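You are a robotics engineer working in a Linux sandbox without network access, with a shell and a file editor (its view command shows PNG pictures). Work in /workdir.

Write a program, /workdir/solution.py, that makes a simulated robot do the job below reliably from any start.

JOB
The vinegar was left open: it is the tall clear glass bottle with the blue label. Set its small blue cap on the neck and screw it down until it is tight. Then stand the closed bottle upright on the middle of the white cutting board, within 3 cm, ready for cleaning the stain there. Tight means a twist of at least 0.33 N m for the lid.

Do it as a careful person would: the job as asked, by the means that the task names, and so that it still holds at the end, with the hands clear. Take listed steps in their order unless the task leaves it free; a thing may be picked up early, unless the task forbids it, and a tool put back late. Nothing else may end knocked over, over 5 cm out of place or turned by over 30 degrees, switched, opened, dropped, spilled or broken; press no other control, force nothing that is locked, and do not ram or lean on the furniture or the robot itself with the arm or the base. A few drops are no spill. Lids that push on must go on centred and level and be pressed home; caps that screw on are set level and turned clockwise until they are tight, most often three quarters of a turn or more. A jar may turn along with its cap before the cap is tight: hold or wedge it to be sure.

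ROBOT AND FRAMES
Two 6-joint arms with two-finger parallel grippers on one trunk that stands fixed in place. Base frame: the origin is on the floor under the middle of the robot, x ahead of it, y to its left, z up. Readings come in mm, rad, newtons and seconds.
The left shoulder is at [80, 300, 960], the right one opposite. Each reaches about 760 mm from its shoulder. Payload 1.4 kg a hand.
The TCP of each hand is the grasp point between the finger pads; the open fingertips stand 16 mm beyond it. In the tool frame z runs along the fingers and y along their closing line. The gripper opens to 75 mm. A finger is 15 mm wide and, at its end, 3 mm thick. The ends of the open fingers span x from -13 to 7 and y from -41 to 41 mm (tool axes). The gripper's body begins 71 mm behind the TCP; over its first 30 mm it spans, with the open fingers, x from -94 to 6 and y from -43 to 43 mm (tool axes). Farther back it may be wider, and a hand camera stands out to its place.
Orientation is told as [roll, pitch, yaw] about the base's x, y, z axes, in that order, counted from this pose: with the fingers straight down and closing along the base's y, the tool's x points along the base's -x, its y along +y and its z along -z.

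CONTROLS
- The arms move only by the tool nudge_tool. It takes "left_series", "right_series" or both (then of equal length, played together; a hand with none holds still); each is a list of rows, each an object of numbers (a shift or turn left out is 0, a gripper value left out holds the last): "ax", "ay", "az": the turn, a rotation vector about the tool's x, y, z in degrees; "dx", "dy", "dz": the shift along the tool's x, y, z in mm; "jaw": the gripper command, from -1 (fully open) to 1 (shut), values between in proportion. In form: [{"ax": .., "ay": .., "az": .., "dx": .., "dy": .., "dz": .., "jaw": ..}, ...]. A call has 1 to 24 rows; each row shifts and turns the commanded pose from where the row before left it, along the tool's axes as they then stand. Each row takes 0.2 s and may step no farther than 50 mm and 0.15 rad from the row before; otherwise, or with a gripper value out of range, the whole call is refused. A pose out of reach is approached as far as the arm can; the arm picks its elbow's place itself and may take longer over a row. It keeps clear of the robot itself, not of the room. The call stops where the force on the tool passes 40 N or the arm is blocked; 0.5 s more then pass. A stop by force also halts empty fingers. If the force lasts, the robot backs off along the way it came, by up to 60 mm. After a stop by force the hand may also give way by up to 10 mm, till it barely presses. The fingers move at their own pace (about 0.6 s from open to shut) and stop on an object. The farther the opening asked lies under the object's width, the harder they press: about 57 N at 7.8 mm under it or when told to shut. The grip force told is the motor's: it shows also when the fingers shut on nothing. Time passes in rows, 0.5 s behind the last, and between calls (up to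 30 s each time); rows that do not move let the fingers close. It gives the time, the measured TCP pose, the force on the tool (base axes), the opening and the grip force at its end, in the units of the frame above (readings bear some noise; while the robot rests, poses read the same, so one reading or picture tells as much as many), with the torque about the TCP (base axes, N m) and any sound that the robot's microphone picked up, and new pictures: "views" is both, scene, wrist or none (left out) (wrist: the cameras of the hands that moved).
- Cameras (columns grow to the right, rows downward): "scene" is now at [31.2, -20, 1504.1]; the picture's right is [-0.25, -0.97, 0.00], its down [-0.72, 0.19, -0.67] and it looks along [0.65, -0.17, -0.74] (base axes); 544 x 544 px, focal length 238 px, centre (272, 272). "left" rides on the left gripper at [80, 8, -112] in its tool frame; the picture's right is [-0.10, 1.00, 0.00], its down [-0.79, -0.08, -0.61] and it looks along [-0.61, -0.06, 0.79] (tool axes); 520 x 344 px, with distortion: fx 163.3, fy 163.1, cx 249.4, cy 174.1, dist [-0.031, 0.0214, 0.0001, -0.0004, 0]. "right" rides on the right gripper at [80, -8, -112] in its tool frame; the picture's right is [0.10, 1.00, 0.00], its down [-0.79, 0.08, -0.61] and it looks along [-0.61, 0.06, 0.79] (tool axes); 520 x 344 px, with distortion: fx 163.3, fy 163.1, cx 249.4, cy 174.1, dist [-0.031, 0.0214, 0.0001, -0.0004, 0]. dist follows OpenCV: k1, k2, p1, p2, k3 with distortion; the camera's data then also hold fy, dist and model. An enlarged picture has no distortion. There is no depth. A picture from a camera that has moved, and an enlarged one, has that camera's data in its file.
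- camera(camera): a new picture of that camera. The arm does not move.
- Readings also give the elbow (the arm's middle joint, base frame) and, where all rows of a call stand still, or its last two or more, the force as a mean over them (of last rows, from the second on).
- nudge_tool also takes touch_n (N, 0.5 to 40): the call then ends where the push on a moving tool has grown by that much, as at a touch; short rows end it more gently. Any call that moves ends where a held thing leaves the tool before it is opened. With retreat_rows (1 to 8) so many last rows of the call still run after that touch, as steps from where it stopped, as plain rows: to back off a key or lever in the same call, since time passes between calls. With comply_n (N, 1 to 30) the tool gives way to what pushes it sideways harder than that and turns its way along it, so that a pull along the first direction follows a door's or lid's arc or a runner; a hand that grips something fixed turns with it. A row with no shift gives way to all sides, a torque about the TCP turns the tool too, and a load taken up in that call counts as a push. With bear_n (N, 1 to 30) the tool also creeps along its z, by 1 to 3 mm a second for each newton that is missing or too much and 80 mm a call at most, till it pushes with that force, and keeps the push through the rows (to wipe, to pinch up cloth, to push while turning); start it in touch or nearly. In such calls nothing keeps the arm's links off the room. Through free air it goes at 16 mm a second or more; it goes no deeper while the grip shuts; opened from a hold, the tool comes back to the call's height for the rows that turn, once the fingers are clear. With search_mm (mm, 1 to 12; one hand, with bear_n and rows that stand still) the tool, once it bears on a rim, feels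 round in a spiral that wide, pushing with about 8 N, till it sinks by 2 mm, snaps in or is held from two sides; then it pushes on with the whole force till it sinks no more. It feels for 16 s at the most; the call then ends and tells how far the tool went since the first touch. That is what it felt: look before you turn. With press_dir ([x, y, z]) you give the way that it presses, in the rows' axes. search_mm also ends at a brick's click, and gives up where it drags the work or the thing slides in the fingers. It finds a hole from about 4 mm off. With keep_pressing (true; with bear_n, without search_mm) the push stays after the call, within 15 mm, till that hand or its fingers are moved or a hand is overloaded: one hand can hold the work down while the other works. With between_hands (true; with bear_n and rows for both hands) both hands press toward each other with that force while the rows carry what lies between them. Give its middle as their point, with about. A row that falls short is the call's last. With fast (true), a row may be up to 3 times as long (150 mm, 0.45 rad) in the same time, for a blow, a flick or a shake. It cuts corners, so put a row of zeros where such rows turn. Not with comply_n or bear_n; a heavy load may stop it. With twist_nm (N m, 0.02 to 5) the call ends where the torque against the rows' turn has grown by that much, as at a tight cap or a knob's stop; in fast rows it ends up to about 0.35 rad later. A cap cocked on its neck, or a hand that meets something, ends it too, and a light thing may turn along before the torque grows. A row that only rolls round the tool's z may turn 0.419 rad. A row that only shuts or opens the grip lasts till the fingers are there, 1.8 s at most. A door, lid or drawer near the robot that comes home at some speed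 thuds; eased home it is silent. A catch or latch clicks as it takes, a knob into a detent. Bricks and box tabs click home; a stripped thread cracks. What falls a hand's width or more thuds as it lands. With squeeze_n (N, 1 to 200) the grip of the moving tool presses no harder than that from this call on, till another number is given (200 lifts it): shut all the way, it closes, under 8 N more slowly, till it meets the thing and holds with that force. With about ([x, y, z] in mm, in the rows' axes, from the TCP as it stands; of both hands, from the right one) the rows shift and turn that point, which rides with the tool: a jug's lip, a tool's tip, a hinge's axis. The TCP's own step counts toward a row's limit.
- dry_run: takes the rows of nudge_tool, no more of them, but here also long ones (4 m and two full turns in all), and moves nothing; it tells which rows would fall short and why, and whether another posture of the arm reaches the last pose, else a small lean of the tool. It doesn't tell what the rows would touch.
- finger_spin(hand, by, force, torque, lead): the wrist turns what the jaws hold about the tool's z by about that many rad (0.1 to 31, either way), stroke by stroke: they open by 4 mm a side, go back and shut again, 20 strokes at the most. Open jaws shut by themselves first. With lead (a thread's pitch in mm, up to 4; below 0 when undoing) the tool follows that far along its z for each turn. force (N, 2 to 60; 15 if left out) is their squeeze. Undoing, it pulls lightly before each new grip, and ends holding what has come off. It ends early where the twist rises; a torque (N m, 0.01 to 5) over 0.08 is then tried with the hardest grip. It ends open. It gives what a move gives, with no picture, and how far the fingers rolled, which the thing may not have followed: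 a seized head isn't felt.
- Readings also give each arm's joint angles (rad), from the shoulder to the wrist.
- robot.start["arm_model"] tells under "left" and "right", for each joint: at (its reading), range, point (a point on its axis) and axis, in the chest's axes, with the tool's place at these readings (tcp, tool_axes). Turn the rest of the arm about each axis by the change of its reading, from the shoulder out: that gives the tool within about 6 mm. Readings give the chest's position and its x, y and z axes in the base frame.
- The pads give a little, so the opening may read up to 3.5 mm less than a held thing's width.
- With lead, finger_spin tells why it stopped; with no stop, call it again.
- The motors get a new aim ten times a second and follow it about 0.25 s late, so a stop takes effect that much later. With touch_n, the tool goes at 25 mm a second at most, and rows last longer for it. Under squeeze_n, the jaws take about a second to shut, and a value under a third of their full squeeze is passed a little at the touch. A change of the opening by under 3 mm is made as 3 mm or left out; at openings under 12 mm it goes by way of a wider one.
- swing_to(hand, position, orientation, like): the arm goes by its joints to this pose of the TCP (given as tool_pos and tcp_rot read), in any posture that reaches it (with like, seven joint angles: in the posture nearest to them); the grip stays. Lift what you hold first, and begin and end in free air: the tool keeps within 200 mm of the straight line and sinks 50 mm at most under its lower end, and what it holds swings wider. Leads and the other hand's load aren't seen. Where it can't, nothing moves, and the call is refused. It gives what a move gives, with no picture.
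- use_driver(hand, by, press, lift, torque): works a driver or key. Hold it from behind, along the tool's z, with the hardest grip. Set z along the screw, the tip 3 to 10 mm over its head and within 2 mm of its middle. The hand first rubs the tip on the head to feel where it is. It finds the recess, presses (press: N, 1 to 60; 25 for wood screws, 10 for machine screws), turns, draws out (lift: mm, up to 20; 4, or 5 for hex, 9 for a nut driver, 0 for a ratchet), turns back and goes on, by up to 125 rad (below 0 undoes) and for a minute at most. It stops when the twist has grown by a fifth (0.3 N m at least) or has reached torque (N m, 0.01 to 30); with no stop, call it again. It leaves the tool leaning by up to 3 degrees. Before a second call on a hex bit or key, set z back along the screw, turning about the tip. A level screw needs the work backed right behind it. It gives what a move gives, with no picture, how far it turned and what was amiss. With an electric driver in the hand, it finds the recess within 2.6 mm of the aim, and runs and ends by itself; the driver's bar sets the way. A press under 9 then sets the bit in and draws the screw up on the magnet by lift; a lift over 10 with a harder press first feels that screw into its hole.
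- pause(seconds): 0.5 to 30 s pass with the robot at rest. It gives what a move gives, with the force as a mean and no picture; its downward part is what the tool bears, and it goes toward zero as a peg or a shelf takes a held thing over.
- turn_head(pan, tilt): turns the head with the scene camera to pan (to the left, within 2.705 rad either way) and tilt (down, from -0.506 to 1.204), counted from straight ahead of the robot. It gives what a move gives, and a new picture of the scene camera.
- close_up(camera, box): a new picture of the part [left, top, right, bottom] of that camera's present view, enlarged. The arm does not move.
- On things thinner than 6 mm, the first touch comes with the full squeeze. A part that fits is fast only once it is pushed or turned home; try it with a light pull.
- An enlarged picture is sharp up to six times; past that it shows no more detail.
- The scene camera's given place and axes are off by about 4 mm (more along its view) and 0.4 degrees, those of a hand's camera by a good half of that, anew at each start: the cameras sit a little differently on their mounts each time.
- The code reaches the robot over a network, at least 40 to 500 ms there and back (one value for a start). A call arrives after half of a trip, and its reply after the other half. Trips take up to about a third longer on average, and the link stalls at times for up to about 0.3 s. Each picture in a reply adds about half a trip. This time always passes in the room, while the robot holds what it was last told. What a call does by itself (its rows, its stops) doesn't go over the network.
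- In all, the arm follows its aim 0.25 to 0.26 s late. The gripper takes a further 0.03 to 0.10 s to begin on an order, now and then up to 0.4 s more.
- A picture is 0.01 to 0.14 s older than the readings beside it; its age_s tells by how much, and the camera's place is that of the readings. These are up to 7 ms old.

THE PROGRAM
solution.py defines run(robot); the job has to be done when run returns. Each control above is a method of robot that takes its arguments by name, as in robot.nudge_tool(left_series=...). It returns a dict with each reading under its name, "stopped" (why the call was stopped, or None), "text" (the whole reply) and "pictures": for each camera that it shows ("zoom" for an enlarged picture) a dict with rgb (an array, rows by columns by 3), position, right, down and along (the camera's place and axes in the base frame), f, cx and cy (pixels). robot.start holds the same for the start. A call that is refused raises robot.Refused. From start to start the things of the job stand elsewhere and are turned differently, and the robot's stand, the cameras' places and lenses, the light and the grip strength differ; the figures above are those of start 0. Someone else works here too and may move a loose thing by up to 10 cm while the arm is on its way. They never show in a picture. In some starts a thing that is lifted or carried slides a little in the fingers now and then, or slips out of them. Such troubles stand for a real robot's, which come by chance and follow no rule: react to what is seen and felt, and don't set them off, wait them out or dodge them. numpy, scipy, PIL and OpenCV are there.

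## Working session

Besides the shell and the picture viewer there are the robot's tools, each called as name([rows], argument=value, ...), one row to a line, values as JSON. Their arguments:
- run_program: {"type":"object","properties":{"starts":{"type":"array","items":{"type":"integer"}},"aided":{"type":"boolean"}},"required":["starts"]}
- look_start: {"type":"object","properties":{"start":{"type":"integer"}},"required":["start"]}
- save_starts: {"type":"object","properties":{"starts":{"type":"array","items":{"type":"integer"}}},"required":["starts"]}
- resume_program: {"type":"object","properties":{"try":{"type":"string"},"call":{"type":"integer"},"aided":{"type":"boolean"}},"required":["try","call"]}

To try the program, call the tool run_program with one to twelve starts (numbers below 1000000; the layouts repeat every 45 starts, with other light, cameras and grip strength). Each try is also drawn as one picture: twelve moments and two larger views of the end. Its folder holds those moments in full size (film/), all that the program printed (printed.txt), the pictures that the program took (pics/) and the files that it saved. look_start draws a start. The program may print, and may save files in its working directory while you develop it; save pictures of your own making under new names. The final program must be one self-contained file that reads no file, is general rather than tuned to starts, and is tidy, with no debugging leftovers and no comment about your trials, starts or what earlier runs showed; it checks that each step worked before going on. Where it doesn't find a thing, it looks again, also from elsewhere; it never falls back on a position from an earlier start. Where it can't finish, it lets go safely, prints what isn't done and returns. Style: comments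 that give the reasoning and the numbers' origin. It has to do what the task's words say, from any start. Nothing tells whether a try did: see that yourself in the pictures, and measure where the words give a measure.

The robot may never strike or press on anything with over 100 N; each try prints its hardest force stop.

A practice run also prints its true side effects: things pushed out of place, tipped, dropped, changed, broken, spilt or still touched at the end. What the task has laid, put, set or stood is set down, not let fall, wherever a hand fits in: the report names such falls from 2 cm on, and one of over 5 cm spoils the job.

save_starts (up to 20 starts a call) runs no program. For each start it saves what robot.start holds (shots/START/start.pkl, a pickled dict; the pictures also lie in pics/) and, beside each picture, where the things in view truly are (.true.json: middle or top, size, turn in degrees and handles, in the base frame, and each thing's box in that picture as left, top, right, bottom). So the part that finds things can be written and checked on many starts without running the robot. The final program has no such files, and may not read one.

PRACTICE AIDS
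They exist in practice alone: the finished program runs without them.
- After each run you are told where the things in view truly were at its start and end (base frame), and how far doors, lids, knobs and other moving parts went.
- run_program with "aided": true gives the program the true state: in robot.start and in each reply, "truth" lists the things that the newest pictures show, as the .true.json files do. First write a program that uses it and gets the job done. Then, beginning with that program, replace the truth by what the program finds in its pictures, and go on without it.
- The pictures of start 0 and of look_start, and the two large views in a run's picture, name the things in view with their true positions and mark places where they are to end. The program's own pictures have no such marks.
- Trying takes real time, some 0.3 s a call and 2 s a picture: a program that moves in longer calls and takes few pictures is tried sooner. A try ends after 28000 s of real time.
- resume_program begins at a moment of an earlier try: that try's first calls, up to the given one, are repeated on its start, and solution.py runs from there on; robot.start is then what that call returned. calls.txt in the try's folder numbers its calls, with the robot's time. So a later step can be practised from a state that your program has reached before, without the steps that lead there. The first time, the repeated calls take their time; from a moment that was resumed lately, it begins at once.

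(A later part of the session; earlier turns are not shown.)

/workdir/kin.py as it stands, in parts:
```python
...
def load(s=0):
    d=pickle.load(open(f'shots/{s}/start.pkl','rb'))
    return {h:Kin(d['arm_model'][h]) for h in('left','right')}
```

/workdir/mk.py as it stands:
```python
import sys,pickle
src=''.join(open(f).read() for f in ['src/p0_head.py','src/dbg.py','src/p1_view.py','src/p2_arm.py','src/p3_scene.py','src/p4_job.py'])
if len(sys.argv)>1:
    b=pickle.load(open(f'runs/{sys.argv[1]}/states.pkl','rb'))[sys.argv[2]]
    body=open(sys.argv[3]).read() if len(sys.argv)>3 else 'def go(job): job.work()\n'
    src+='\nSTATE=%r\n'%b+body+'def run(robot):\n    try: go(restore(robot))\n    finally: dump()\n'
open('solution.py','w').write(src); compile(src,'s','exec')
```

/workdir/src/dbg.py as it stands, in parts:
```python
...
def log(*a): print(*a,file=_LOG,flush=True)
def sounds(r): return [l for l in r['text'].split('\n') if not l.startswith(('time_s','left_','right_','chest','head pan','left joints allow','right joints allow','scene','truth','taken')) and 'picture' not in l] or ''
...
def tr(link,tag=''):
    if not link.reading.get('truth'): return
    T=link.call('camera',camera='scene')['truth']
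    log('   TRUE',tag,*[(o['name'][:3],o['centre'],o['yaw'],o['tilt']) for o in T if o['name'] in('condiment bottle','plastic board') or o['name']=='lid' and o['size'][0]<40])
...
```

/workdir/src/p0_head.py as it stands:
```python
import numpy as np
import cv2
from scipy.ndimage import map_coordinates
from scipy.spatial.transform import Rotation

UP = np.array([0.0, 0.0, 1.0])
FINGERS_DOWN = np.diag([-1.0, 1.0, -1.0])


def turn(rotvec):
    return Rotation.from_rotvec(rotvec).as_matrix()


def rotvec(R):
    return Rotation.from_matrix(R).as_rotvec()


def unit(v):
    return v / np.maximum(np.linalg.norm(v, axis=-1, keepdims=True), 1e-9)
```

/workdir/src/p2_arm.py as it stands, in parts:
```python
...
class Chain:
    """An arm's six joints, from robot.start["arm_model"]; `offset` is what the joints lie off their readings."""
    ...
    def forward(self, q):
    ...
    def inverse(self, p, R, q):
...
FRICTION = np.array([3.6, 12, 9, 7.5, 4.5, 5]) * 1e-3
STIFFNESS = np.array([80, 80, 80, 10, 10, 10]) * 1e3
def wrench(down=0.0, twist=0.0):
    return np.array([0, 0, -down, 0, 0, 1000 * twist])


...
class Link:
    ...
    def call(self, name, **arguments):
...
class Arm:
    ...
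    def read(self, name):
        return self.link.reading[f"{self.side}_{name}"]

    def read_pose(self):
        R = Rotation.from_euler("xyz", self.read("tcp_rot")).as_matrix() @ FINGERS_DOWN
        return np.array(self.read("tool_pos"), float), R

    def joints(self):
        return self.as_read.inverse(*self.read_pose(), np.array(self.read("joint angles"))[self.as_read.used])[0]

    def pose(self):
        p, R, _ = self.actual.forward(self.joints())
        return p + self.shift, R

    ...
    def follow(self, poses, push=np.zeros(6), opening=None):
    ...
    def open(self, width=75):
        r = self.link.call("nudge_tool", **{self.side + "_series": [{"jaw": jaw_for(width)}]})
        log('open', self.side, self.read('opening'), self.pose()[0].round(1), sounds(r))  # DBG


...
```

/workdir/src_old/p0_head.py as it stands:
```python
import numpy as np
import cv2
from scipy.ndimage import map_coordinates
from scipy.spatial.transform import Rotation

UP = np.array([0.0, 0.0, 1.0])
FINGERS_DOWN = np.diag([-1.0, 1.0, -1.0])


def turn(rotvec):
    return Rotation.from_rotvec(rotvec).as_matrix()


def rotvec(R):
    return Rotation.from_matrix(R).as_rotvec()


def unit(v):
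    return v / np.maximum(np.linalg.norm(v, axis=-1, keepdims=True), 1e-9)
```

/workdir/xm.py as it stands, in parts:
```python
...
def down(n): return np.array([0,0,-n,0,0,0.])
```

```bash
cd /workdir && cut -c1-230 runs/017*/log.txt | grep -v -E "^(left_|right_|chest|head|right j|stops)"
```

```text
STOP time_s: 205.0
stopped in row 24 (right hand): the arm was blocked; the commanded pose is now the measured one
FAIL 0 6 24 the right hand was stopped: stopped in row 24 (right hand): the arm was blocked; the commanded pose is now the measured one
155 207s r [604.  69. 943.] h44 l70 e [-0.3  1.2  4. ] a [ 0.1 -0.4  0.2] ld 0.0 Fz -7.3 Tz 0.02 o 63.5  ['stops so far: 1']
ok 0 6 6 gap [12.63  9.72 72.89] [ 6.28 -9.57  0.14]
156 208s r [605.  67. 938.] h44 l70 e [ 0.4 -0.6 -0.5] a [-0.   0.1 -0. ] ld 0.0 Fz -0.3 Tz 0.06 o 63.5  ['stops so far: 1']
ok 6 0 4 gap [ 0.66 -1.29 -7.19] [-0.16  0.71 -0.29]
157 210s r [604.  68. 940.] h44 l70 e [-0.3  0.7  1.7] a [ 0.  -0.1  0.1] ld 0.0 Fz -1.9 Tz 0.03 o 63.5  ['stops so far: 1']
ok 0 2 3 gap [ 4.69  4.44 22.61] [ 2.06 -3.19 -0.06]
158 211s r [605.  68. 940.] h44 l70 e [0.3 0.2 1.9] a [ 0.1 -0.2  0. ] ld 0.0 Fz -2.2 Tz 0.0 o 63.5  ['stops so far: 1']
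ok 2 4 3 gap [ 8.73  6.55 36.9 ] [ 3.95 -5.54  0.13]
159 212s r [605.  68. 942.] h44 l70 e [0.5 0.2 3.3] a [ 0.2 -0.5  0. ] ld 0.0 Fz -5.2 Tz -0.02 o 63.5  ['stops so far: 1']
ok 4 6 3 gap [12.34  9.03 61.45] [ 5.61 -8.5   0.3 ]
160 215s r [605.  67. 938.] h44 l70 e [ 0.  -0.2 -0.4] a [ 0.1 -0.  -0. ] ld 0.0 Fz 0.9 Tz -0.03 o 63.5  ['stops so far: 1']
ok 6 0 8 gap [-1.06 -0.22 -8.86] [-0.47  1.15 -0.08]
161 216s r [604.  68. 939.] h44 l70 e [-0.2  0.6  0.7] a [ 0.  -0.1  0.1] ld 0.0 Fz -2.0 Tz 0.04 o 63.5  ['stops so far: 1']
ok 0 1 2 gap [ 3.67  1.79 13.9 ] [ 1.1  -1.66 -0.01]
162 217s r [604.  68. 940.] h44 l70 e [-0.1  0.5  1.3] a [ 0.  -0.1  0. ] ld 0.0 Fz -0.7 Tz 0.01 o 63.5  ['stops so far: 1']
ok 1 2 2 gap [ 4.04  2.38 18.9 ] [ 1.84 -2.72  0.09]
163 218s r [604.  68. 940.] h44 l70 e [-0.1  0.7  1.6] a [ 0.  -0.2  0. ] ld 0.0 Fz -2.7 Tz 0.03 o 63.5  ['stops so far: 1']
ok 2 3 2 gap [ 7.84  4.78 27.29] [ 2.82 -4.14  0.14]
164 219s r [605.  67. 941.] h44 l70 e [ 0.8 -0.3  2. ] a [ 0.1 -0.2 -0.1] ld 0.0 Fz -2.9 Tz -0.01 o 63.5  ['stops so far: 1']
ok 3 4 2 gap [ 9.76  6.02 39.34] [ 4.01 -5.61  0.3 ]
165 220s r [605.  68. 941.] h44 l70 e [0.2 0.2 2.4] a [ 0.1 -0.4 -0. ] ld 0.0 Fz -3.2 Tz -0.03 o 63.5  ['stops so far: 1']
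ok 4 5 2 gap [10.33  7.43 47.22] [ 4.57 -6.87  0.31]
166 221s r [605.  68. 942.] h44 l70 e [0.4 0.4 3.5] a [ 0.2 -0.4 -0. ] ld 0.0 Fz -6.9 Tz -0.01 o 63.5  ['stops so far: 1']
ok 5 6 2 gap [12.79 10.17 65.53] [ 6.09 -8.75  0.56]
167 223s r [605.  68. 938.] h44 l70 e [ 0.1 -0.  -0.1] a [-0.1  0.   0.1] ld 0.0 Fz -0.1 Tz -0.05 o 63.5  ['stops so far: 1']
ok 6 0 8 gap [-1.51 -0.02 -9.12] [-0.47  0.97  0.18]
   TRUE  ('con', [602.0, 73.0, 967.0], -57.0, 0) ('lid', [602.0, 73.0, 1078.0], 3.0, 0) ('pla', [626.0, -203.0, 855.0], 108.0, 0)
```

```bash
cd /workdir && cat > g1.py <<'E'
def go(job):
    a=job.right; L=job.link
    a.aim=a.read_pose()
    p,R=a.pose()
    def lift():
        a.load=0
        for _ in range(16):
            a.load+=0.9
            a.follow([(p+6*UP,R)]*2)
            if a.pose()[0][2]>p[2]+7: break
        a.follow([(p+15*UP,R)]*2)
        log('lifted gap',a.aim[0]-a.read_pose()[0]); tr(L)
    def test(tag,poses):
        try:
            a.follow(poses); log('ok',tag,'gap',a.aim[0]-a.read_pose()[0]); tr(L)
        except Setback as s:
            log('FAIL',tag,s); tr(L); lift()
    lift()
    t=p+15*UP; Y=np.array([0,1.0,0])
    test('still',[(t,R)]*12)
    test('fast',[(t+Y*k*10,R) for k in range(1,7)])
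    test('slow',[(t+Y*(60-k*3),R) for k in range(1,21)])
    test('vslow',[(t+Y*(k*0.5),R) for k in range(1,21)])
    test('up slow',[(t+UP*(k*0.5),R) for k in range(1,21)])
    test('down slow',[(t+UP*(10-k*1.5),R) for k in range(1,21)])
    w=a.load; a.load=0
    a.follow([(p,R)]*8,push=[wrench(down=d) for d in np.linspace(-w,0.5,8)])
    tr(L)
E
python3 mk.py 015_start2 153 g1.py
```

```text
(no output)
```

resume_program(try="015_start2", call=164, aided=true)

```text
start 2: the program crashed; ended at 207 s after 7 calls; force stops 0; side effects: vinegar bottle is still touched; picture: runs/018_start2/film.png
truly, at the start (base frame, mm): condiment bottle middle [600.0, 72.0, 966.0], turned -57.0 degrees; board top [626.0, -203.0, 861.0], turned 108.0 degrees; plastic board middle [626.0, -203.0, 855.0], turned 108.0 degrees; lid middle [620.0, 180.0, 859.0], turned -90.0 degrees
truly, at the end (base frame, mm): condiment bottle middle [601.0, 72.0, 967.0], turned -57.0 degrees; lid middle [602.0, 72.0, 1078.0], turned 3.0 degrees; mug middle [860.0, -20.0, 897.0], turned 110.0 degrees; plastic board middle [626.0, -203.0, 855.0], turned 108.0 degrees; teaspoon middle [940.0, 40.0, 857.0], turned -5.0 degrees; tumbler middle [1000.0, -30.0, 896.0], turned -90.0 degrees; lunch plate middle [900.0, -220.0, 862.0], turned -90.0 degrees; lid middle [1035.0, 90.0, 949.0], turned -70.0 degrees; emptied jam jar middle [1035.0, 90.0, 901.0], turned -70.0 degrees
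Traceback (most recent call last):
  File "solution.py", line 1048, in run
    try: go(restore(robot))
         ~~^^^^^^^^^^^^^^^^
  File "solution.py", line 1036, in go
    lift()
    ~~~~^^
  File "solution.py", line 1027, in lift
    a.follow([(p+6*UP,R)]*2)
    ~~~~~~~~^^^^^^^^^^^^^^^^
  File "solution.py", line 416, in follow
    raise Setback(f"the {self.side} hand was stopped: {stopped}")
<run_path>.Setback: the right hand was stopped: stopped in row 2 (right hand): the arm was blocked; the commanded pose is now the measured one
```

```bash
cd /workdir && cut -c1-200 runs/018*/log.txt | grep -v -E "^(left_|right_|chest|head|right j|stops)"
```

```text
154 200s r [605.  67. 940.] h44 l70 e [ 0.2 -0.4 -4.3] a [-0.1  0.1  0.1] ld 0.9 Fz -5.6 Tz -0.02 o 63.5  
155 201s r [603.  68. 941.] h44 l70 e [-1.2  0.8 -3.8] a [-0.3  0.3  0.1] ld 1.8 Fz -4.9 Tz 0.03 o 63.5  
156 202s r [605.  67. 941.] h44 l70 e [ 0.5 -1.  -3.4] a [-0.2  0.2 -0.1] ld 2.7 Fz -4.6 Tz -0.02 o 63.5  
157 203s r [604.  68. 942.] h44 l70 e [-0.6  0.6 -2.7] a [-0.2  0.2  0.1] ld 3.6 Fz -3.8 Tz 0.04 o 63.5  
158 204s r [605.  67. 942.] h44 l70 e [ 0.2 -0.2 -2.4] a [-0.1  0.1 -0.1] ld 4.5 Fz -5.7 Tz 0.01 o 63.5  
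159 206s r [605.  67. 943.] h44 l70 e [ 0.5 -0.9 -1.7] a [-0.1  0.1 -0.1] ld 5.4 Fz -8.0 Tz -0.02 o 63.5  
STOP time_s: 207.2
stopped in row 2 (right hand): the arm was blocked; the commanded pose is now the measured one
```

```bash
cd /workdir && python3 - <<'E'
s=open('g1.py').read()
a=s.index("        a.load=0\n        for _");b=s.index("        log('lifted gap'")
s=s[:a]+"""        a.load=7.3
        a.follow([(p+15*UP,R)]*4,push=[wrench(down=d) for d in np.linspace(5.5,0,4)])
"""+s[b:]
open('g1.py','w').write(s)
E
python3 mk.py 015_start2 153 g1.py
```

```text
(no output)
```

resume_program(try="015_start2", call=164, aided=true)

```text
start 2: the program crashed; ended at 201 s after 1 calls; force stops 0; side effects: vinegar bottle is still touched; picture: runs/019_start2/film.png
truly, at the start (base frame, mm): condiment bottle middle [600.0, 72.0, 966.0], turned -57.0 degrees; board top [626.0, -203.0, 861.0], turned 108.0 degrees; plastic board middle [626.0, -203.0, 855.0], turned 108.0 degrees; lid middle [620.0, 180.0, 859.0], turned -90.0 degrees
truly, at the end (base frame, mm): condiment bottle middle [600.0, 72.0, 967.0], turned -57.0 degrees; lid middle [603.0, 73.0, 1078.0], turned 3.0 degrees; mug middle [860.0, -20.0, 897.0], turned 110.0 degrees; plastic board middle [626.0, -203.0, 855.0], turned 108.0 degrees; teaspoon middle [940.0, 40.0, 857.0], turned -5.0 degrees; tumbler middle [1000.0, -30.0, 896.0], turned -90.0 degrees; lunch plate middle [900.0, -220.0, 862.0], turned -90.0 degrees; lid middle [1035.0, 90.0, 949.0], turned -70.0 degrees; emptied jam jar middle [1035.0, 90.0, 901.0], turned -70.0 degrees
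Traceback (most recent call last):
  File "solution.py", line 1044, in run
    try: go(restore(robot))
         ~~^^^^^^^^^^^^^^^^
  File "solution.py", line 1032, in go
    lift()
    ~~~~^^
  File "solution.py", line 1025, in lift
    a.follow([(p+15*UP,R)]*4,push=[wrench(down=d) for d in np.linspace(5.5,0,4)])
    ~~~~~~~~^^^^^^^^^^^^^^^^^^^^^^^^^^^^^^^^^^^^^^^^^^^^^^^^^^^^^^^^^^^^^^^^^^^^^
  File "solution.py", line 416, in follow
    raise Setback(f"the {self.side} hand was stopped: {stopped}")
<run_path>.Setback: the right hand was stopped: stopped in row 4 (right hand): the arm was blocked; the commanded pose is now the measured one
```

```bash
cd /workdir && cut -c1-200 runs/019*/log.txt | grep -v -E "^(left_|right_|chest|head|right j|stops)"
```

```text
STOP time_s: 201.2
stopped in row 4 (right hand): the arm was blocked; the commanded pose is now the measured one
```

```bash
cd /workdir && tail -n 4 runs/018_start2/calls.txt; tail -n 2 runs/019_start2/calls.txt; tail -n 17 runs/017_start2/calls.txt | tr '\n' ';'; tail -n 17 runs/016_start2/calls.txt | tr '\n' ';'; cat > t1.py <<'E'
import pickle,numpy as np
exec(open('src/p0_head.py').read()+open('src/p1_view.py').read()+open('src/p2_arm.py').read())
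np.set_printoptions(precision=3,suppress=True,linewidth=200)
st=pickle.load(open('shots/2/start.pkl','rb'))
c=Chain(st,'right')
q0=np.array([0.565, 0.798, 1.333, -0.246, 1.37, -0.068])
p,R,J=c.forward(q0)
for dz,q in [(70,[0.565, 0.787,1.201, 0.058, 1.37, -0.072]),(80,[0.567, 0.787, 1.173, 0.127, 1.372, -0.072]),(90,[0.565, 0.787, 1.141, 0.182, 1.374, -0.072]),(100,[0.565, 0.784,1.098, 0.216, 1.375, -0.072]),(110,[0.567, 0.784, 1.051, 0.262, 1.375, -0.072])]:
    qc,_=c.inverse(p+dz*UP,R,q0); print(dz,qc-q)
for F in (5.4,6,6.3,7.3): print(F,J.T@wrench(down=-F)/STIFFNESS)
print(J[2])
E
python3 t1.py
```

```text
168 203.4 s nudge_tool
169 204.5 s nudge_tool
170 205.6 s nudge_tool
171 207.2 s nudge_tool
164 198.9 s camera
165 201.2 s nudge_tool
163 198.7 s nudge_tool;164 198.9 s camera;165 205.0 s nudge_tool;166 206.9 s nudge_tool;167 208.4 s nudge_tool;168 209.7 s nudge_tool;169 211.0 s nudge_tool;170 212.3 s nudge_tool;171 214.6 s nudge_tool;172 215.7 s nudge_tool;173 216.8 s nudge_tool;174 217.8 s nudge_tool;175 218.9 s nudge_tool;176 220.0 s nudge_tool;177 221.1 s nudge_tool;178 223.4 s nudge_tool;179 223.6 s camera;164 198.9 s camera;165 200.1 s nudge_tool;166 201.2 s nudge_tool;167 202.3 s nudge_tool;168 203.4 s nudge_tool;169 204.5 s nudge_tool;170 205.6 s nudge_tool;171 206.6 s nudge_tool;172 207.7 s nudge_tool;173 208.8 s nudge_tool;174 209.9 s nudge_tool;175 211.0 s nudge_tool;176 211.2 s camera;177 213.9 s pause;178 216.6 s pause;179 219.3 s pause;180 219.4 s camera;70 [ 0.    -0.052 -0.042 -0.067  0.     0.004]
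80 [-0.002 -0.055 -0.049 -0.098 -0.002  0.004]
90 [ 0.    -0.056 -0.054 -0.114 -0.004  0.004]
100 [ 0.    -0.053 -0.052 -0.108 -0.005  0.004]
110 [-0.002 -0.05  -0.05  -0.113 -0.005  0.004]
5.4 [ 0.    -0.043 -0.03  -0.115 -0.005 -0.   ]
6 [ 0.    -0.048 -0.034 -0.127 -0.006 -0.   ]
6.3 [ 0.    -0.05  -0.036 -0.134 -0.006 -0.   ]
7.3 [ 0.    -0.058 -0.041 -0.155 -0.007 -0.   ]
[   0.    -640.761 -451.69  -212.296   -9.361   -0.154]
```

```bash
cd /workdir && cat > g1.py <<'E'
def go(job):
    np.set_printoptions(precision=3)
    a=job.right; L=job.link
    a.aim=a.read_pose()
    p,R=a.pose(); q0=a.joints(); P0,R0=a.read_pose()
    def send(p1,R1,n):
        pa,Ra=a.aim; w=rotvec(Ra.T@R1)
        rows=[dict(zip(("dx","dy","dz","ax","ay","az"),map(float,np.r_[(Ra@turn(w*k/n)).T@(p1-pa),np.degrees(w)]/n))) for k in range(n)]
        before=a.read_pose()[0]; t=L.reading['time_s']
        r=L.call('nudge_tool',right_series=rows); a.aim=p1,R1
        pm,Rm=a.read_pose()
        log('  gap %.0f rot %.1f'%(np.linalg.norm(p1-pm),np.degrees(np.linalg.norm(rotvec(R1@Rm.T)))),'dq',a.as_read.inverse(p1,R1,q0)[0]-a.joints(),'moved %.1f'%np.linalg.norm(pm-before),'t %.1f'%(r['time_s']-t),a.read('ft_force'),r['stopped'])
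        if r['stopped']: a.aim=a.read_pose()
        return r['stopped']
    J=a.as_read.forward(q0)[2]
    log('FF down')
    for F in np.arange(3,16,0.7):
        if send(*a.as_read.forward(q0+J.T@wrench(down=F)/STIFFNESS)[:2],2): break
    send(P0,R0,6); tr(L)
    log('plain down')
    for d in range(30,150,10):
        if send(P0-d*UP,R0,2): break
    send(P0,R0,6); tr(L)
    log('plain up')
    for d in range(30,111,10):
        if send(P0+d*UP,R0,2): break
    log('still'); send(*a.aim,12); tr(L)
    log('level')
    ax=unit(np.cross(R0[:,2],UP))
    for k in range(5):
        if send(a.aim[0],turn(ax*np.radians(4))@a.aim[1],2): break
    tr(L)
    log('side'); send(a.aim[0]+[0,50,0],a.aim[1],12); send(a.aim[0]+[0,-50,0],a.aim[1],3); tr(L)
E
python3 mk.py 015_start2 153 g1.py
```

```text
(no output)
```

resume_program(try="015_start2", call=164, aided=true)

```text
start 2: the program ran to its end; ended at 247 s after 41 calls; force stops 0; side effects: vinegar bottle is still touched; picture: runs/020_start2/film.png
truly, at the start (base frame, mm): condiment bottle middle [600.0, 72.0, 966.0], turned -57.0 degrees; board top [626.0, -203.0, 861.0], turned 108.0 degrees; plastic board middle [626.0, -203.0, 855.0], turned 108.0 degrees; lid middle [620.0, 180.0, 859.0], turned -90.0 degrees
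truly, at the end (base frame, mm): condiment bottle middle [585.0, 76.0, 967.0], turned -58.0 degrees; board top [626.0, -203.0, 861.0], turned 108.0 degrees; lid middle [585.0, 73.0, 1078.0], turned 2.0 degrees; plastic board middle [626.0, -203.0, 855.0], turned 108.0 degrees; mug middle [860.0, -20.0, 897.0], turned 110.0 degrees; teaspoon middle [940.0, 40.0, 857.0], turned -5.0 degrees; tumbler middle [1000.0, -30.0, 896.0], turned -90.0 degrees; lunch plate middle [900.0, -220.0, 862.0], turned -90.0 degrees; lid middle [1035.0, 90.0, 949.0], turned -70.0 degrees; emptied jam jar middle [1035.0, 90.0, 901.0], turned -70.0 degrees
```

```bash
cd /workdir && cut -c1-200 runs/020*/log.txt | grep -v -E "^(left_|right_|chest|head|right j|stops)"
```

```text
FF down
  gap 36 rot 5.8 dq [ 0.002  0.021  0.016  0.064  0.005 -0.001] moved 2.2 t 1.4 [-6.2, -3.4, 1.4] None
  gap 45 rot 7.2 dq [ 0.001  0.027  0.02   0.079  0.005 -0.001] moved 0.6 t 1.1 [-2.3, -0.2, 4.1] None
  gap 53 rot 8.5 dq [0.001 0.032 0.024 0.092 0.007 0.   ] moved 0.4 t 1.1 [-1.2, 0.1, 4.9] None
  gap 61 rot 9.9 dq [ 0.002  0.038  0.026  0.11   0.009 -0.001] moved 0.5 t 1.1 [0.0, -0.2, 5.9] None
  gap 70 rot 11.2 dq [ 0.     0.043  0.032  0.12   0.007 -0.001] moved 0.6 t 1.1 [-1.6, -0.8, 5.9] None
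  gap 78 rot 12.5 dq [ 0.     0.049  0.035  0.135  0.007 -0.001] moved 0.4 t 1.1 [-1.6, 0.0, 5.6] None
  gap 86 rot 13.8 dq [-0.     0.053  0.04   0.148  0.008 -0.002] moved 0.9 t 1.0 [-2.6, -2.3, 5.9] None
  gap 99 rot 15.9 dq [0.    0.064 0.043 0.17  0.01  0.001] moved 4.5 t 1.6 [1.6, 1.4, 0.4] stopped in row 2 (right hand): the arm was blocked; the commanded pose is now the measured one
  gap 0 rot 0.1 dq [-0.     0.     0.    -0.002  0.     0.   ] moved 0.0 t 1.9 [0.1, -1.0, 1.5] None
   TRUE  ('con', [602.0, 73.0, 966.0], -57.0, 0) ('lid', [602.0, 73.0, 1078.0], 3.0, 0) ('pla', [626.0, -203.0, 855.0], 108.0, 0)
plain down
  gap 28 rot 2.1 dq [ 0.001  0.039  0.015 -0.016  0.004 -0.004] moved 3.0 t 1.4 [-3.7, -3.3, 6.3] None
  gap 38 rot 4.0 dq [ 0.001  0.044  0.016  0.011  0.01  -0.008] moved 3.5 t 1.0 [-4.8, -4.9, 7.2] None
  gap 48 rot 5.6 dq [ 0.001  0.05   0.019  0.03   0.013 -0.013] moved 3.1 t 1.1 [-5.1, -2.3, 7.2] None
  gap 59 rot 7.3 dq [ 0.001  0.057  0.022  0.051  0.017 -0.017] moved 3.2 t 1.1 [-0.9, -1.3, 8.0] None
  gap 68 rot 8.8 dq [ 0.001  0.062  0.026  0.067  0.02  -0.019] moved 3.0 t 1.1 [-3.7, -3.2, 8.4] None
  gap 78 rot 10.4 dq [ 0.001  0.069  0.026  0.088  0.02  -0.022] moved 2.6 t 1.1 [-4.2, -3.8, 9.9] None
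  gap 88 rot 12.0 dq [ 0.003  0.075  0.029  0.107  0.028 -0.023] moved 2.7 t 1.1 [-4.2, -4.2, 10.0] None
  gap 98 rot 13.3 dq [ 0.001  0.085  0.031  0.119  0.029 -0.025] moved 2.4 t 1.1 [-5.6, -3.8, 12.7] None
  gap 107 rot 13.3 dq [ 0.001  0.106  0.03   0.098  0.029 -0.025] moved 0.9 t 1.0 [-7.6, -5.3, 16.0] None
  gap 116 rot 13.3 dq [ 0.002  0.128  0.029  0.077  0.031 -0.025] moved 0.9 t 1.1 [-13.4, -9.3, 19.8] None
  gap 125 rot 13.3 dq [ 0.002  0.146  0.037  0.051  0.029 -0.027] moved 1.8 t 1.1 [-14.4, -9.6, 23.1] None
  gap 134 rot 13.2 dq [ 0.002  0.167  0.037  0.03   0.03  -0.027] moved 1.2 t 1.1 [-15.7, -10.6, 27.2] None
  gap 5 rot 2.4 dq [ 0.001 -0.014 -0.014  0.069  0.007 -0.013] moved 21.2 t 2.0 [-3.4, -2.0, 0.3] None
   TRUE  ('con', [606.0, 76.0, 967.0], -61.0, 0) ('lid', [606.0, 76.0, 1078.0], 0.0, 0) ('pla', [626.0, -203.0, 855.0], 108.0, 0)
plain up
  gap 28 rot 2.0 dq [ 0.004 -0.037 -0.021  0.023  0.006 -0.001] moved 6.5 t 1.3 [2.7, 1.8, -2.6] None
  gap 38 rot 3.9 dq [ 0.002 -0.043 -0.023 -0.002  0.006  0.002] moved 3.2 t 1.1 [-0.4, 0.6, -3.2] None
  gap 48 rot 5.5 dq [ 0.003 -0.049 -0.027 -0.02   0.006  0.003] moved 2.6 t 1.1 [-0.4, -0.3, -4.0] None
  gap 58 rot 7.1 dq [ 0.002 -0.053 -0.035 -0.036  0.005  0.003] moved 3.0 t 1.1 [0.3, -0.5, -4.9] None
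  gap 67 rot 8.8 dq [ 0.002 -0.057 -0.042 -0.056  0.003  0.003] moved 3.4 t 1.1 [-0.5, -0.5, -5.6] None
  gap 81 rot 11.1 dq [ 0.002 -0.064 -0.052 -0.078  0.003  0.002] moved 5.3 t 1.6 [0.7, 0.2, 0.4] stopped in row 2 (right hand): the arm was blocked; the commanded pose is now the measured one
still
  gap 0 rot 0.0 dq [-0. -0. -0.  0. -0.  0.] moved 0.1 t 3.1 [0.3, 0.0, 0.1] None
   TRUE  ('con', [590.0, 64.0, 968.0], -61.0, 7) ('lid', [601.0, 71.0, 1079.0], 0.0, 7) ('pla', [626.0, -203.0, 855.0], 108.0, 0)
level
  gap 3 rot 1.2 dq [ 0.001  0.005  0.008 -0.033 -0.007  0.004] moved 3.4 t 1.3 [-0.5, -0.8, 1.6] None
  gap 2 rot 1.3 dq [-0.001 -0.002  0.017 -0.035 -0.007  0.013] moved 2.2 t 1.1 [3.1, 2.5, 2.0] None
  gap 2 rot 1.7 dq [-0.003  0.004  0.014 -0.043 -0.015  0.017] moved 0.6 t 1.1 [2.5, 2.6, 1.1] None
  gap 2 rot 1.2 dq [-0.001  0.003  0.008 -0.027 -0.009  0.015] moved 1.0 t 1.1 [2.9, 2.6, 1.8] None
  gap 2 rot 1.4 dq [ 0.     0.01   0.004 -0.036 -0.006  0.016] moved 1.2 t 1.1 [2.6, 2.4, 2.4] None
   TRUE  ('con', [588.0, 62.0, 967.0], -60.0, 1) ('lid', [589.0, 60.0, 1078.0], 0.0, 1) ('pla', [626.0, -203.0, 855.0], 108.0, 0)
side
  gap 17 rot 2.5 dq [ 0.019  0.016 -0.018 -0.011 -0.019  0.022] moved 37.6 t 3.4 [-7.2, -8.0, -0.1] None
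  gap 11 rot 1.9 dq [-0.014 -0.015  0.014  0.017  0.01   0.011] moved 26.1 t 1.2 [8.4, 8.7, -0.5] None
   TRUE  ('con', [585.0, 76.0, 967.0], -58.0, 1) ('lid', [585.0, 73.0, 1078.0], 2.0, 1) ('pla', [626.0, -203.0, 855.0], 108.0, 0)
```

```bash
cd /workdir && cat > g1.py <<'E'
def go(job):
    np.set_printoptions(precision=3)
    a=job.right; L=job.link
    a.aim=a.read_pose()
    p,R=a.pose(); q0=a.joints(); P0,R0=a.read_pose()
    J=a.as_read.forward(q0)[2]
    def send(Fs,**kw):
        rows=[]
        for F in Fs:
            p1,R1=a.as_read.forward(q0+J.T@wrench(down=F)/STIFFNESS)[:2]
            pa,Ra=a.aim; w=rotvec(Ra.T@R1)
            rows.append(dict(zip(("dx","dy","dz","ax","ay","az"),map(float,np.r_[Ra.T@(p1-pa),np.degrees(w)])))); a.aim=p1,R1
        before=a.read_pose()[0]; t=L.reading['time_s']
        r=L.call('nudge_tool',right_series=rows,**kw)
        pm,Rm=a.read_pose()
        log(Fs,kw,'\n    gap %.0f rot %.1f'%(np.linalg.norm(p1-pm),np.degrees(np.linalg.norm(rotvec(R1@Rm.T)))),'moved %.1f'%np.linalg.norm(pm-before),'t %.1f'%(r['time_s']-t-0.2*len(Fs)),a.read('ft_force'),r['stopped'])
        if r['stopped']: a.aim=a.read_pose()
        return r['stopped']
    send([3,6,9]+[9]*15); send([0])  if a.aim[0][2]>P0[2]-30 else send([6,3,0])
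    send([3,6,9]+[9]*10+[6,3,0])
    send([3,6,9,11]+[11]*10+[9,6,3,0])
    send([3,6,7]+[7]*15); send([0])  if a.aim[0][2]>P0[2]-30 else send([6,3,0])
    send([3,6,9,11]); send([0])  if a.aim[0][2]>P0[2]-30 else send([9,6,3,0])
    send([3,6,9,12,15]); send([0])  if a.aim[0][2]>P0[2]-30 else send([12,9,6,3,0])
    send([3,6,9,9],touch_n=40); send([0])  if a.aim[0][2]>P0[2]-30 else send([6,3,0])
    send([3,6,9,9],comply_n=30); send([0])  if a.aim[0][2]>P0[2]-30 else send([6,3,0])
    send([3,6,9,9],fast=True); send([0])  if a.aim[0][2]>P0[2]-30 else send([6,3,0])
    tr(L)
E
python3 mk.py 015_start2 153 g1.py
```

```text
(no output)
```

resume_program(try="015_start2", call=164, aided=true)

```text
start 2: the program ran to its end; ended at 237 s after 17 calls; force stops 0; side effects: vinegar bottle is still touched; picture: runs/021_start2/film.png
truly, at the start (base frame, mm): condiment bottle middle [600.0, 72.0, 966.0], turned -57.0 degrees; board top [626.0, -203.0, 861.0], turned 108.0 degrees; plastic board middle [626.0, -203.0, 855.0], turned 108.0 degrees; lid middle [620.0, 180.0, 859.0], turned -90.0 degrees
truly, at the end (base frame, mm): condiment bottle middle [602.0, 73.0, 967.0], turned -58.0 degrees; lid middle [602.0, 73.0, 1078.0], turned 3.0 degrees; mug middle [860.0, -20.0, 897.0], turned 110.0 degrees; plastic board middle [626.0, -203.0, 855.0], turned 108.0 degrees; teaspoon middle [940.0, 40.0, 857.0], turned -5.0 degrees; tumbler middle [1000.0, -30.0, 896.0], turned -90.0 degrees; lunch plate middle [900.0, -220.0, 862.0], turned -90.0 degrees; lid middle [1035.0, 90.0, 949.0], turned -70.0 degrees; emptied jam jar middle [1035.0, 90.0, 901.0], turned -70.0 degrees
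```

```bash
cd /workdir && cut -c1-200 runs/021*/log.txt | grep -v -E "^(left_|right_|chest|head|right j|stops)"
```

```text
[3, 6, 9, 9, 9, 9, 9, 9, 9, 9, 9, 9, 9, 9, 9, 9, 9, 9] {} 
    gap 112 rot 18.1 moved 0.6 t 1.3 [-0.2, 0.9, 0.5] stopped in row 18 (right hand): the arm was blocked; the commanded pose is now the measured one
[0] {} 
    gap 0 rot 0.1 moved 0.4 t 0.7 [-0.2, 1.0, 1.2] None
[3, 6, 9, 9, 9, 9, 9, 9, 9, 9, 9, 9, 9, 6, 3, 0] {} 
    gap 0 rot 0.2 moved 0.5 t 0.8 [2.6, 2.1, 1.0] None
[3, 6, 9, 11, 11, 11, 11, 11, 11, 11, 11, 11, 11, 11, 9, 6, 3, 0] {} 
    gap 1 rot 0.3 moved 0.5 t 0.8 [5.1, 3.1, 1.1] None
[3, 6, 7, 7, 7, 7, 7, 7, 7, 7, 7, 7, 7, 7, 7, 7, 7, 7] {} 
    gap 84 rot 13.7 moved 4.6 t 0.7 [-1.0, -1.0, 5.6] None
[6, 3, 0] {} 
    gap 0 rot 0.2 moved 4.3 t 0.7 [-0.7, -1.3, 0.2] None
[3, 6, 9, 11] {} 
    gap 136 rot 22.5 moved 0.8 t 1.2 [-1.5, -1.2, 0.4] stopped in row 4 (right hand): the arm was blocked; the commanded pose is now the measured one
[0] {} 
    gap 1 rot 0.5 moved 0.3 t 0.7 [-3.5, -2.7, 0.3] None
[3, 6, 9, 12, 15] {} 
    gap 183 rot 30.9 moved 0.6 t 1.2 [-7.7, -4.7, 0.2] stopped in row 5 (right hand): the arm was blocked; the commanded pose is now the measured one
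[0] {} 
    gap 1 rot 0.3 moved 1.6 t 0.6 [-4.4, -4.0, -0.1] None
[3, 6, 9, 9] {'touch_n': 40} 
    gap 112 rot 17.6 moved 0.7 t 5.1 [0.4, 0.1, 0.9] stopped in row 4 (right hand): the arm was blocked; the commanded pose is now the measured one
[0] {} 
    gap 1 rot 0.4 moved 0.3 t 0.7 [3.8, 2.0, 1.3] None
[3, 6, 9, 9] {'comply_n': 30} 
    gap 112 rot 17.9 moved 0.2 t 1.2 [-0.1, 0.1, 0.3] stopped in row 4 (right hand): the arm was blocked; the commanded pose is now the measured one
[0] {} 
    gap 1 rot 0.1 moved 0.0 t 0.7 [-0.2, 0.4, 1.4] None
[3, 6, 9, 9] {'fast': True} 
    gap 112 rot 18.2 moved 0.5 t 1.2 [0.8, 0.8, 0.5] stopped in row 4 (right hand): the arm was blocked; the commanded pose is now the measured one
[0] {} 
    gap 1 rot 0.2 moved 0.1 t 0.7 [0.0, 0.7, 0.7] None
   TRUE  ('con', [602.0, 73.0, 967.0], -58.0, 0) ('lid', [602.0, 73.0, 1078.0], 3.0, 0) ('pla', [626.0, -203.0, 855.0], 108.0, 0)
```

```bash
cd /workdir && cat > g1.py <<'E'
def go(job):
    np.set_printoptions(precision=3)
    a=job.right; L=job.link
    a.aim=a.read_pose()
    q0=a.joints(); P0,R0=a.read_pose()
    def send(tag,spec):
        rows=[]; q=q0
        for dp,F,fr in spec:
            q=a.as_read.inverse(P0+dp,R0,q)[0]; J=a.as_read.forward(q)[2]
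            t=J.T@wrench(down=-1.0)/STIFFNESS
            p1,R1=a.as_read.forward(q+F*t+fr*np.sign(t)*FRICTION*[0,1,1,1,0,0])[:2]
            pa,Ra=a.aim; w=rotvec(Ra.T@R1)
            n=int(max(np.linalg.norm(p1-pa)/48,np.linalg.norm(w)/.145))+1
            rows+=[dict(zip(("dx","dy","dz","ax","ay","az"),map(float,np.r_[(Ra@turn(w*k/n)).T@(p1-pa),np.degrees(w)]/n))) for k in range(n)]; a.aim=p1,R1
        r=L.call('nudge_tool',right_series=rows)
        pm,Rm=a.read_pose()
        log(tag,'pos',(pm-P0).round(1),'rot',np.degrees(rotvec(Rm@R0.T)).round(1),'gap %.0f rot %.1f'%(np.linalg.norm(p1-pm),np.degrees(np.linalg.norm(rotvec(R1@Rm.T)))),'dq',(a.as_read.inverse(p1,R1,q0)[0]-a.joints())[1:4],'q-',(a.joints()-q)[1:4],a.read('ft_force'),r['stopped'])
        if r['stopped']: a.aim=a.read_pose()
        return r['stopped']
    for F in (4,4.6,5.2,5.8,6.4):
        s=send('F%.1f'%F,[(15*UP,F,1)]*4+[(15*UP,F,-1)]); tr(L)
        if s or a.read_pose()[0][2]>P0[2]+12: break
    for fr in (-1.5,-2,-2.5):
        send('ease %.1f'%fr,[(15*UP,F,fr)]*2)
    for fr in (0,1,-1):
        send('again %.1f'%fr,[(15*UP,F,fr)]*3)
    tr(L)
    send('down',[(15*UP*(1-s),F,-1) for s in np.linspace(0,1,4)]+[(0*UP,F*(1-s),-1+s) for s in np.linspace(0,1,8)])
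    tr(L)
E
python3 mk.py 015_start2 153 g1.py
```

```text
(no output)
```

resume_program(try="015_start2", call=164, aided=true)

```text
start 2: the program ran to its end; ended at 221 s after 17 calls; force stops 0; side effects: vinegar bottle is still touched; picture: runs/022_start2/film.png
truly, at the start (base frame, mm): condiment bottle middle [600.0, 72.0, 966.0], turned -57.0 degrees; board top [626.0, -203.0, 861.0], turned 108.0 degrees; plastic board middle [626.0, -203.0, 855.0], turned 108.0 degrees; lid middle [620.0, 180.0, 859.0], turned -90.0 degrees
truly, at the end (base frame, mm): condiment bottle middle [601.0, 72.0, 967.0], turned -57.0 degrees; lid middle [601.0, 72.0, 1078.0], turned 3.0 degrees; mug middle [860.0, -20.0, 897.0], turned 110.0 degrees; plastic board middle [626.0, -203.0, 855.0], turned 108.0 degrees; teaspoon middle [940.0, 40.0, 857.0], turned -5.0 degrees; tumbler middle [1000.0, -30.0, 896.0], turned -90.0 degrees; lunch plate middle [900.0, -220.0, 862.0], turned -90.0 degrees; lid middle [1035.0, 90.0, 949.0], turned -70.0 degrees; emptied jam jar middle [1035.0, 90.0, 901.0], turned -70.0 degrees
```

```bash
cd /workdir && cut -c1-250 runs/022*/log.txt | grep -v -E "^(left_|right_|chest|head|right j|stops)"
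```

```text
F4.0 pos [-0.6  0.6  2.6] rot [-0.3  0.4 -0. ] gap 50 rot 6.8 dq [-0.036 -0.029 -0.054] q- [ 0.016  0.015 -0.024] [1.0, 0.8, -5.7] None
   TRUE  ('con', [601.0, 72.0, 967.0], -57.0, 1) ('lid', [603.0, 73.0, 1078.0], 3.0, 1) ('pla', [626.0, -203.0, 855.0], 108.0, 0)
F4.6 pos [-0.2 -0.8  2.9] rot [-0.3  0.5  0.1] gap 57 rot 8.2 dq [-0.04  -0.032 -0.071] q- [ 0.015  0.015 -0.019] [-1.7, -0.7, -4.1] None
   TRUE  ('con', [601.0, 72.0, 967.0], -57.0, 1) ('lid', [603.0, 73.0, 1078.0], 3.0, 1) ('pla', [626.0, -203.0, 855.0], 108.0, 0)
F5.2 pos [ 0.1 -1.1  3.4] rot [-0.4  0.8 -0. ] gap 64 rot 9.7 dq [-0.045 -0.028 -0.096] q- [ 0.015  0.007 -0.007] [3.0, 1.6, -4.7] None
   TRUE  ('con', [601.0, 72.0, 967.0], -57.0, 1) ('lid', [604.0, 73.0, 1078.0], 3.0, 1) ('pla', [626.0, -203.0, 855.0], 108.0, 0)
F5.8 pos [-0.9 -1.2  0.6] rot [-0.7  1.2 -0.2] gap 75 rot 11.4 dq [-0.052 -0.032 -0.115] q- [ 0.017  0.008 -0.   ] [-0.4, -0.2, -0.5] stopped in row 5 (right hand): the arm was blocked; the commanded pose is now the measured one
   TRUE  ('con', [601.0, 72.0, 967.0], -57.0, 1) ('lid', [603.0, 73.0, 1078.0], 3.0, 1) ('pla', [626.0, -203.0, 855.0], 108.0, 0)
ease -1.5 pos [-0.5 -0.8  3.7] rot [-0.5  0.9 -0. ] gap 65 rot 10.2 dq [-0.043 -0.026 -0.109] q- [ 0.014  0.007 -0.003] [-2.9, -2.1, -7.3] None
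ease -2.0 pos [-0.5 -0.5  3.3] rot [-0.4  0.7 -0. ] gap 59 rot 9.2 dq [-0.037 -0.025 -0.098] q- [ 0.015  0.01  -0.01 ] [0.3, 0.5, -4.9] None
ease -2.5 pos [-0.5 -0.5  3. ] rot [-0.5  0.7  0.1] gap 52 rot 8.4 dq [-0.032 -0.019 -0.096] q- [ 0.015  0.009 -0.009] [2.6, 1.4, -3.6] None
again 0.0 pos [-0.7 -1.2  0.5] rot [-0.6  1.1 -0.1] gap 89 rot 12.8 dq [-0.064 -0.044 -0.115] q- [ 0.017  0.011 -0.008] [-1.1, -0.7, -0.3] stopped in row 3 (right hand): the arm was blocked; the commanded pose is now the measured one
again 1.0 pos [-1.7 -1.4  0.6] rot [-0.8  1.5 -0. ] gap 103 rot 15.0 dq [-0.074 -0.048 -0.139] q- [0.015 0.006 0.008] [-0.6, -0.5, -0.8] stopped in row 5 (right hand): the arm was blocked; the commanded pose is now the measured one
again -1.0 pos [-1.8 -1.6  0.4] rot [-0.9  1.5  0. ] gap 75 rot 11.7 dq [-0.049 -0.032 -0.123] q- [0.015 0.008 0.007] [-1.7, -0.7, -0.8] stopped in row 4 (right hand): the arm was blocked; the commanded pose is now the measured one
   TRUE  ('con', [600.0, 71.0, 967.0], -57.0, 1) ('lid', [602.0, 72.0, 1078.0], 3.0, 1) ('pla', [626.0, -203.0, 855.0], 108.0, 0)
down pos [-0.6 -0.7  0.1] rot [-0.1  0.2  0. ] gap 1 rot 0.2 dq [ 0.003 -0.001 -0.006] q- [-0.003  0.001  0.006] [1.9, 0.5, 0.1] None
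   TRUE  ('con', [601.0, 72.0, 967.0], -57.0, 0) ('lid', [601.0, 72.0, 1078.0], 3.0, 0) ('pla', [626.0, -203.0, 855.0], 108.0, 0)
```

```bash
cd /workdir && python3 - <<'E'
s=open('g1.py').read()
s=s[:s.index("    for F in (4,")]+"""    down=lambda F:send('down',[(15*UP*(1-s),F,-1) for s in np.linspace(0,1,4)]+[(0*UP,F*(1-s),-1+s) for s in np.linspace(0,1,8)])
    for F in (6.0,6.6,7.2):
        for ease in (-2.2,-1.5,-1):
            s=send('F%.1f %.1f'%(F,ease),[(15*UP,F,1)]*5+[(15*UP,F,ease)]*2); tr(L)
            if s: break
        if not s: down(F)
        else: send('back',[(0*UP,0,0)])
    log('plain')
    for d in (110,130):
        s=send('plain %d'%d,[(d*UP*k/6,0,0) for k in range(1,7)]); tr(L)
        if not s: send('still',[(d*UP,0,0)]*3); send('lower',[((d-15)*UP,0,0)]*2); tr(L)
        send('back',[(a.aim[0]-P0-(a.aim[0]-P0)*k/6,0,0) for k in range(1,7)])
"""
open('g1.py','w').write(s)
E
python3 mk.py 015_start2 153 g1.py
```

```text
(no output)
```

resume_program(try="015_start2", call=164, aided=true)

```text
start 2: the program ran to its end; ended at 231 s after 24 calls; force stops 0; side effects: vinegar bottle is still touched; picture: runs/023_start2/film.png
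truly, at the start (base frame, mm): condiment bottle middle [600.0, 72.0, 966.0], turned -57.0 degrees; board top [626.0, -203.0, 861.0], turned 108.0 degrees; plastic board middle [626.0, -203.0, 855.0], turned 108.0 degrees; lid middle [620.0, 180.0, 859.0], turned -90.0 degrees
truly, at the end (base frame, mm): condiment bottle middle [606.0, 74.0, 967.0], turned -58.0 degrees; lid middle [606.0, 74.0, 1078.0], turned 3.0 degrees; mug middle [860.0, -20.0, 897.0], turned 110.0 degrees; plastic board middle [626.0, -203.0, 855.0], turned 108.0 degrees; teaspoon middle [940.0, 40.0, 857.0], turned -5.0 degrees; tumbler middle [1000.0, -30.0, 896.0], turned -90.0 degrees; lunch plate middle [900.0, -220.0, 862.0], turned -90.0 degrees; lid middle [1035.0, 90.0, 949.0], turned -70.0 degrees; emptied jam jar middle [1035.0, 90.0, 901.0], turned -70.0 degrees
```

```bash
cd /workdir && cut -c1-250 runs/023*/log.txt | grep -v -E "^(left_|right_|chest|head|right j|stops)" | sed "s/('pla.*//"
```

```text
F6.0 -2.2 pos [-0.4 -0.1  3.2] rot [-0.4  0.6 -0. ] gap 58 rot 9.1 dq [-0.037 -0.025 -0.097] q- [ 0.015  0.011 -0.014] [3.5, 2.4, -4.6] None
   TRUE  ('con', [601.0, 72.0, 967.0], -57.0, 1) ('lid', [603.0, 73.0, 1078.0], 3.0, 1) 
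F6.0 -1.5 pos [-0.2 -0.5  3.7] rot [-0.3  0.6  0.1] gap 68 rot 10.3 dq [-0.045 -0.03  -0.104] q- [ 0.015  0.009 -0.012] [-0.3, 0.6, -5.2] None
   TRUE  ('con', [601.0, 72.0, 967.0], -57.0, 1) ('lid', [603.0, 73.0, 1078.0], 3.0, 1) 
F6.0 -1.0 pos [-0.8 -1.   0.7] rot [-0.6  1.   0.1] gap 78 rot 11.6 dq [-0.053 -0.036 -0.113] q- [ 0.017  0.01  -0.007] [-0.3, -0.1, 0.1] stopped in row 7 (right hand): the arm was blocked; the commanded pose is now the measured one
   TRUE  ('con', [601.0, 72.0, 967.0], -57.0, 1) ('lid', [603.0, 73.0, 1078.0], 3.0, 1) 
back pos [-0.2 -0.6  0.5] rot [-0.2  0.4 -0. ] gap 1 rot 0.5 dq [ 0.001  0.007 -0.017] q- [-0.001 -0.007  0.017] [2.2, 1.4, 2.4] None
F6.6 -2.2 pos [ 0.  -1.5  4.1] rot [-0.5  0.9 -0. ] gap 65 rot 10.6 dq [-0.04  -0.023 -0.122] q- [ 0.014  0.005 -0.002] [6.8, 6.0, -5.4] None
   TRUE  ('con', [601.0, 72.0, 967.0], -57.0, 2) ('lid', [603.0, 73.0, 1078.0], 3.0, 2) 
F6.6 -1.5 pos [-1.2 -1.6  0.4] rot [-0.8  1.4 -0.1] gap 79 rot 12.4 dq [-0.051 -0.03  -0.135] q- [0.017 0.006 0.006] [-0.3, -0.9, -0.3] stopped in row 7 (right hand): the arm was blocked; the commanded pose is now the measured one
   TRUE  ('con', [600.0, 71.0, 967.0], -57.0, 1) ('lid', [603.0, 73.0, 1078.0], 3.0, 1) 
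back pos [-1.  -0.7  0.3] rot [-0.4  0.7 -0. ] gap 1 rot 0.8 dq [ 0.003  0.008 -0.024] q- [-0.003 -0.008  0.024] [3.6, 2.0, 1.3] None
F7.2 -2.2 pos [-2.3 -1.7  0.5] rot [-0.8  1.5  0. ] gap 77 rot 12.5 dq [-0.044 -0.032 -0.142] q- [0.013 0.011 0.006] [-0.5, -0.7, 0.0] stopped in row 9 (right hand): the arm was blocked; the commanded pose is now the measured one
   TRUE  ('con', [599.0, 71.0, 967.0], -57.0, 1) ('lid', [601.0, 72.0, 1078.0], 3.0, 1) 
back pos [-1.7 -1.7  0.1] rot [-0.5  1.   0. ] gap 2 rot 1.1 dq [ 0.006  0.007 -0.033] q- [-0.006 -0.007  0.033] [-2.9, -1.6, 2.7] None
plain
plain 110 pos [-14.6 -10.6  37. ] rot [-6.2  9.7 -0.2] gap 75 rot 11.5 dq [-0.044 -0.054 -0.102] q- [0.044 0.054 0.102] [-6.4, -5.1, -10.9] None
   TRUE  ('con', [590.0, 64.0, 1001.0], -58.0, 11) ('lid', [609.0, 76.0, 1110.0], 2.0, 11) 
still pos [-15.1 -10.7  36.6] rot [-6.3  9.9 -0.2] gap 76 rot 11.8 dq [-0.045 -0.051 -0.108] q- [0.045 0.052 0.108] [-5.0, -4.3, -9.7] None
lower pos [-26.3 -18.1  -0.4] rot [-9.1 14.3 -0.4] gap 101 rot 17.0 dq [-0.063 -0.044 -0.19 ] q- [0.063 0.044 0.189] [-1.2, 0.7, -1.6] stopped in row 2 (right hand): the arm was blocked; the commanded pose is now the measured one
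   TRUE  ('con', [580.0, 57.0, 968.0], -58.0, 16) ('lid', [606.0, 74.0, 1075.0], 1.0, 16) 
back pos [0.8 1.  0.4] rot [ 0.1 -0.1  0.1] gap 1 rot 0.2 dq [-0.004  0.008 -0.001] q- [ 0.004 -0.008  0.001] [-8.4, -6.3, -2.0] None
plain 130 pos [-25.4 -18.2   1.9] rot [-10.3  16.   -0.5] gap 132 rot 19.0 dq [-0.077 -0.124 -0.13 ] q- [0.077 0.124 0.13 ] [1.3, 0.2, -5.0] stopped in row 6 (right hand): the arm was blocked; the commanded pose is now the measured one
   TRUE  ('con', [582.0, 57.0, 968.0], -58.0, 20) ('lid', [613.0, 78.0, 1072.0], 1.0, 20) 
back pos [4.2 1.8 1.8] rot [ 0.  -0.1 -0.2] gap 5 rot 0.2 dq [-0.015  0.034 -0.017] q- [ 0.015 -0.034  0.017] [-14.0, -7.2, -6.0] None
```

```bash
cd /workdir && python3 - <<'E'
s=open('g1.py').read()
s=s[:s.index("    down=lambda")]+"""    def swing(tag,dp,F,fr):
        q=a.as_read.inverse(P0+dp,R0,q0)[0]; J=a.as_read.forward(q)[2]
        t=J.T@wrench(down=-1.0)/STIFFNESS
        qc=q+F*t+fr*np.sign(t)*FRICTION*[0,1,1,1,0,0]
        p1,R1=a.as_read.forward(qc)[:2]
        t0=L.reading['time_s']
        r=L.call('swing_to',hand='right',position=[float(v) for v in p1],orientation=[float(v) for v in Rotation.from_matrix(R1@FINGERS_DOWN.T).as_euler('xyz')],like=[float(v) for v in np.insert(qc,2,0)])
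        a.aim=p1,R1
        pm,Rm=a.read_pose()
        log(tag,'t',r['time_s']-t0,'pos',(pm-P0).round(1),'rot',np.degrees(rotvec(Rm@R0.T)).round(1),'gap %.0f rot %.1f'%(np.linalg.norm(p1-pm),np.degrees(np.linalg.norm(rotvec(R1@Rm.T)))),'dq',(a.as_read.inverse(p1,R1,q0)[0]-a.joints())[1:4],'q-',(a.joints()-q)[1:4],a.read('ft_force'),r['stopped'],sounds(r))
        tr(L)
        if r['stopped']: a.aim=a.read_pose()
    swing('a',20*UP,6.3,1)
    swing('b',30*UP,6.3,1)
    swing('c',30*UP+[0,-60,0],6.3,0)
    swing('d',15*UP,6.3,-1)
    swing('e',0*UP,0,0)
"""
open('g1.py','w').write(s)
E
python3 mk.py 015_start2 153 g1.py
```

```text
(no output)
```

resume_program(try="015_start2", call=164, aided=true)

```text
start 2: the program ran to its end; ended at 205 s after 10 calls; force stops 0; side effects: vinegar bottle is still touched; picture: runs/024_start2/film.png
truly, at the start (base frame, mm): condiment bottle middle [600.0, 72.0, 966.0], turned -57.0 degrees; board top [626.0, -203.0, 861.0], turned 108.0 degrees; plastic board middle [626.0, -203.0, 855.0], turned 108.0 degrees; lid middle [620.0, 180.0, 859.0], turned -90.0 degrees
truly, at the end (base frame, mm): condiment bottle middle [595.0, 73.0, 967.0], turned -57.0 degrees; lid middle [598.0, 75.0, 1078.0], turned 4.0 degrees; mug middle [860.0, -20.0, 897.0], turned 110.0 degrees; plastic board middle [626.0, -203.0, 855.0], turned 108.0 degrees; teaspoon middle [940.0, 40.0, 857.0], turned -5.0 degrees; tumbler middle [1000.0, -30.0, 896.0], turned -90.0 degrees; lunch plate middle [900.0, -220.0, 862.0], turned -90.0 degrees; lid middle [1035.0, 90.0, 949.0], turned -70.0 degrees; emptied jam jar middle [1035.0, 90.0, 901.0], turned -70.0 degrees
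```

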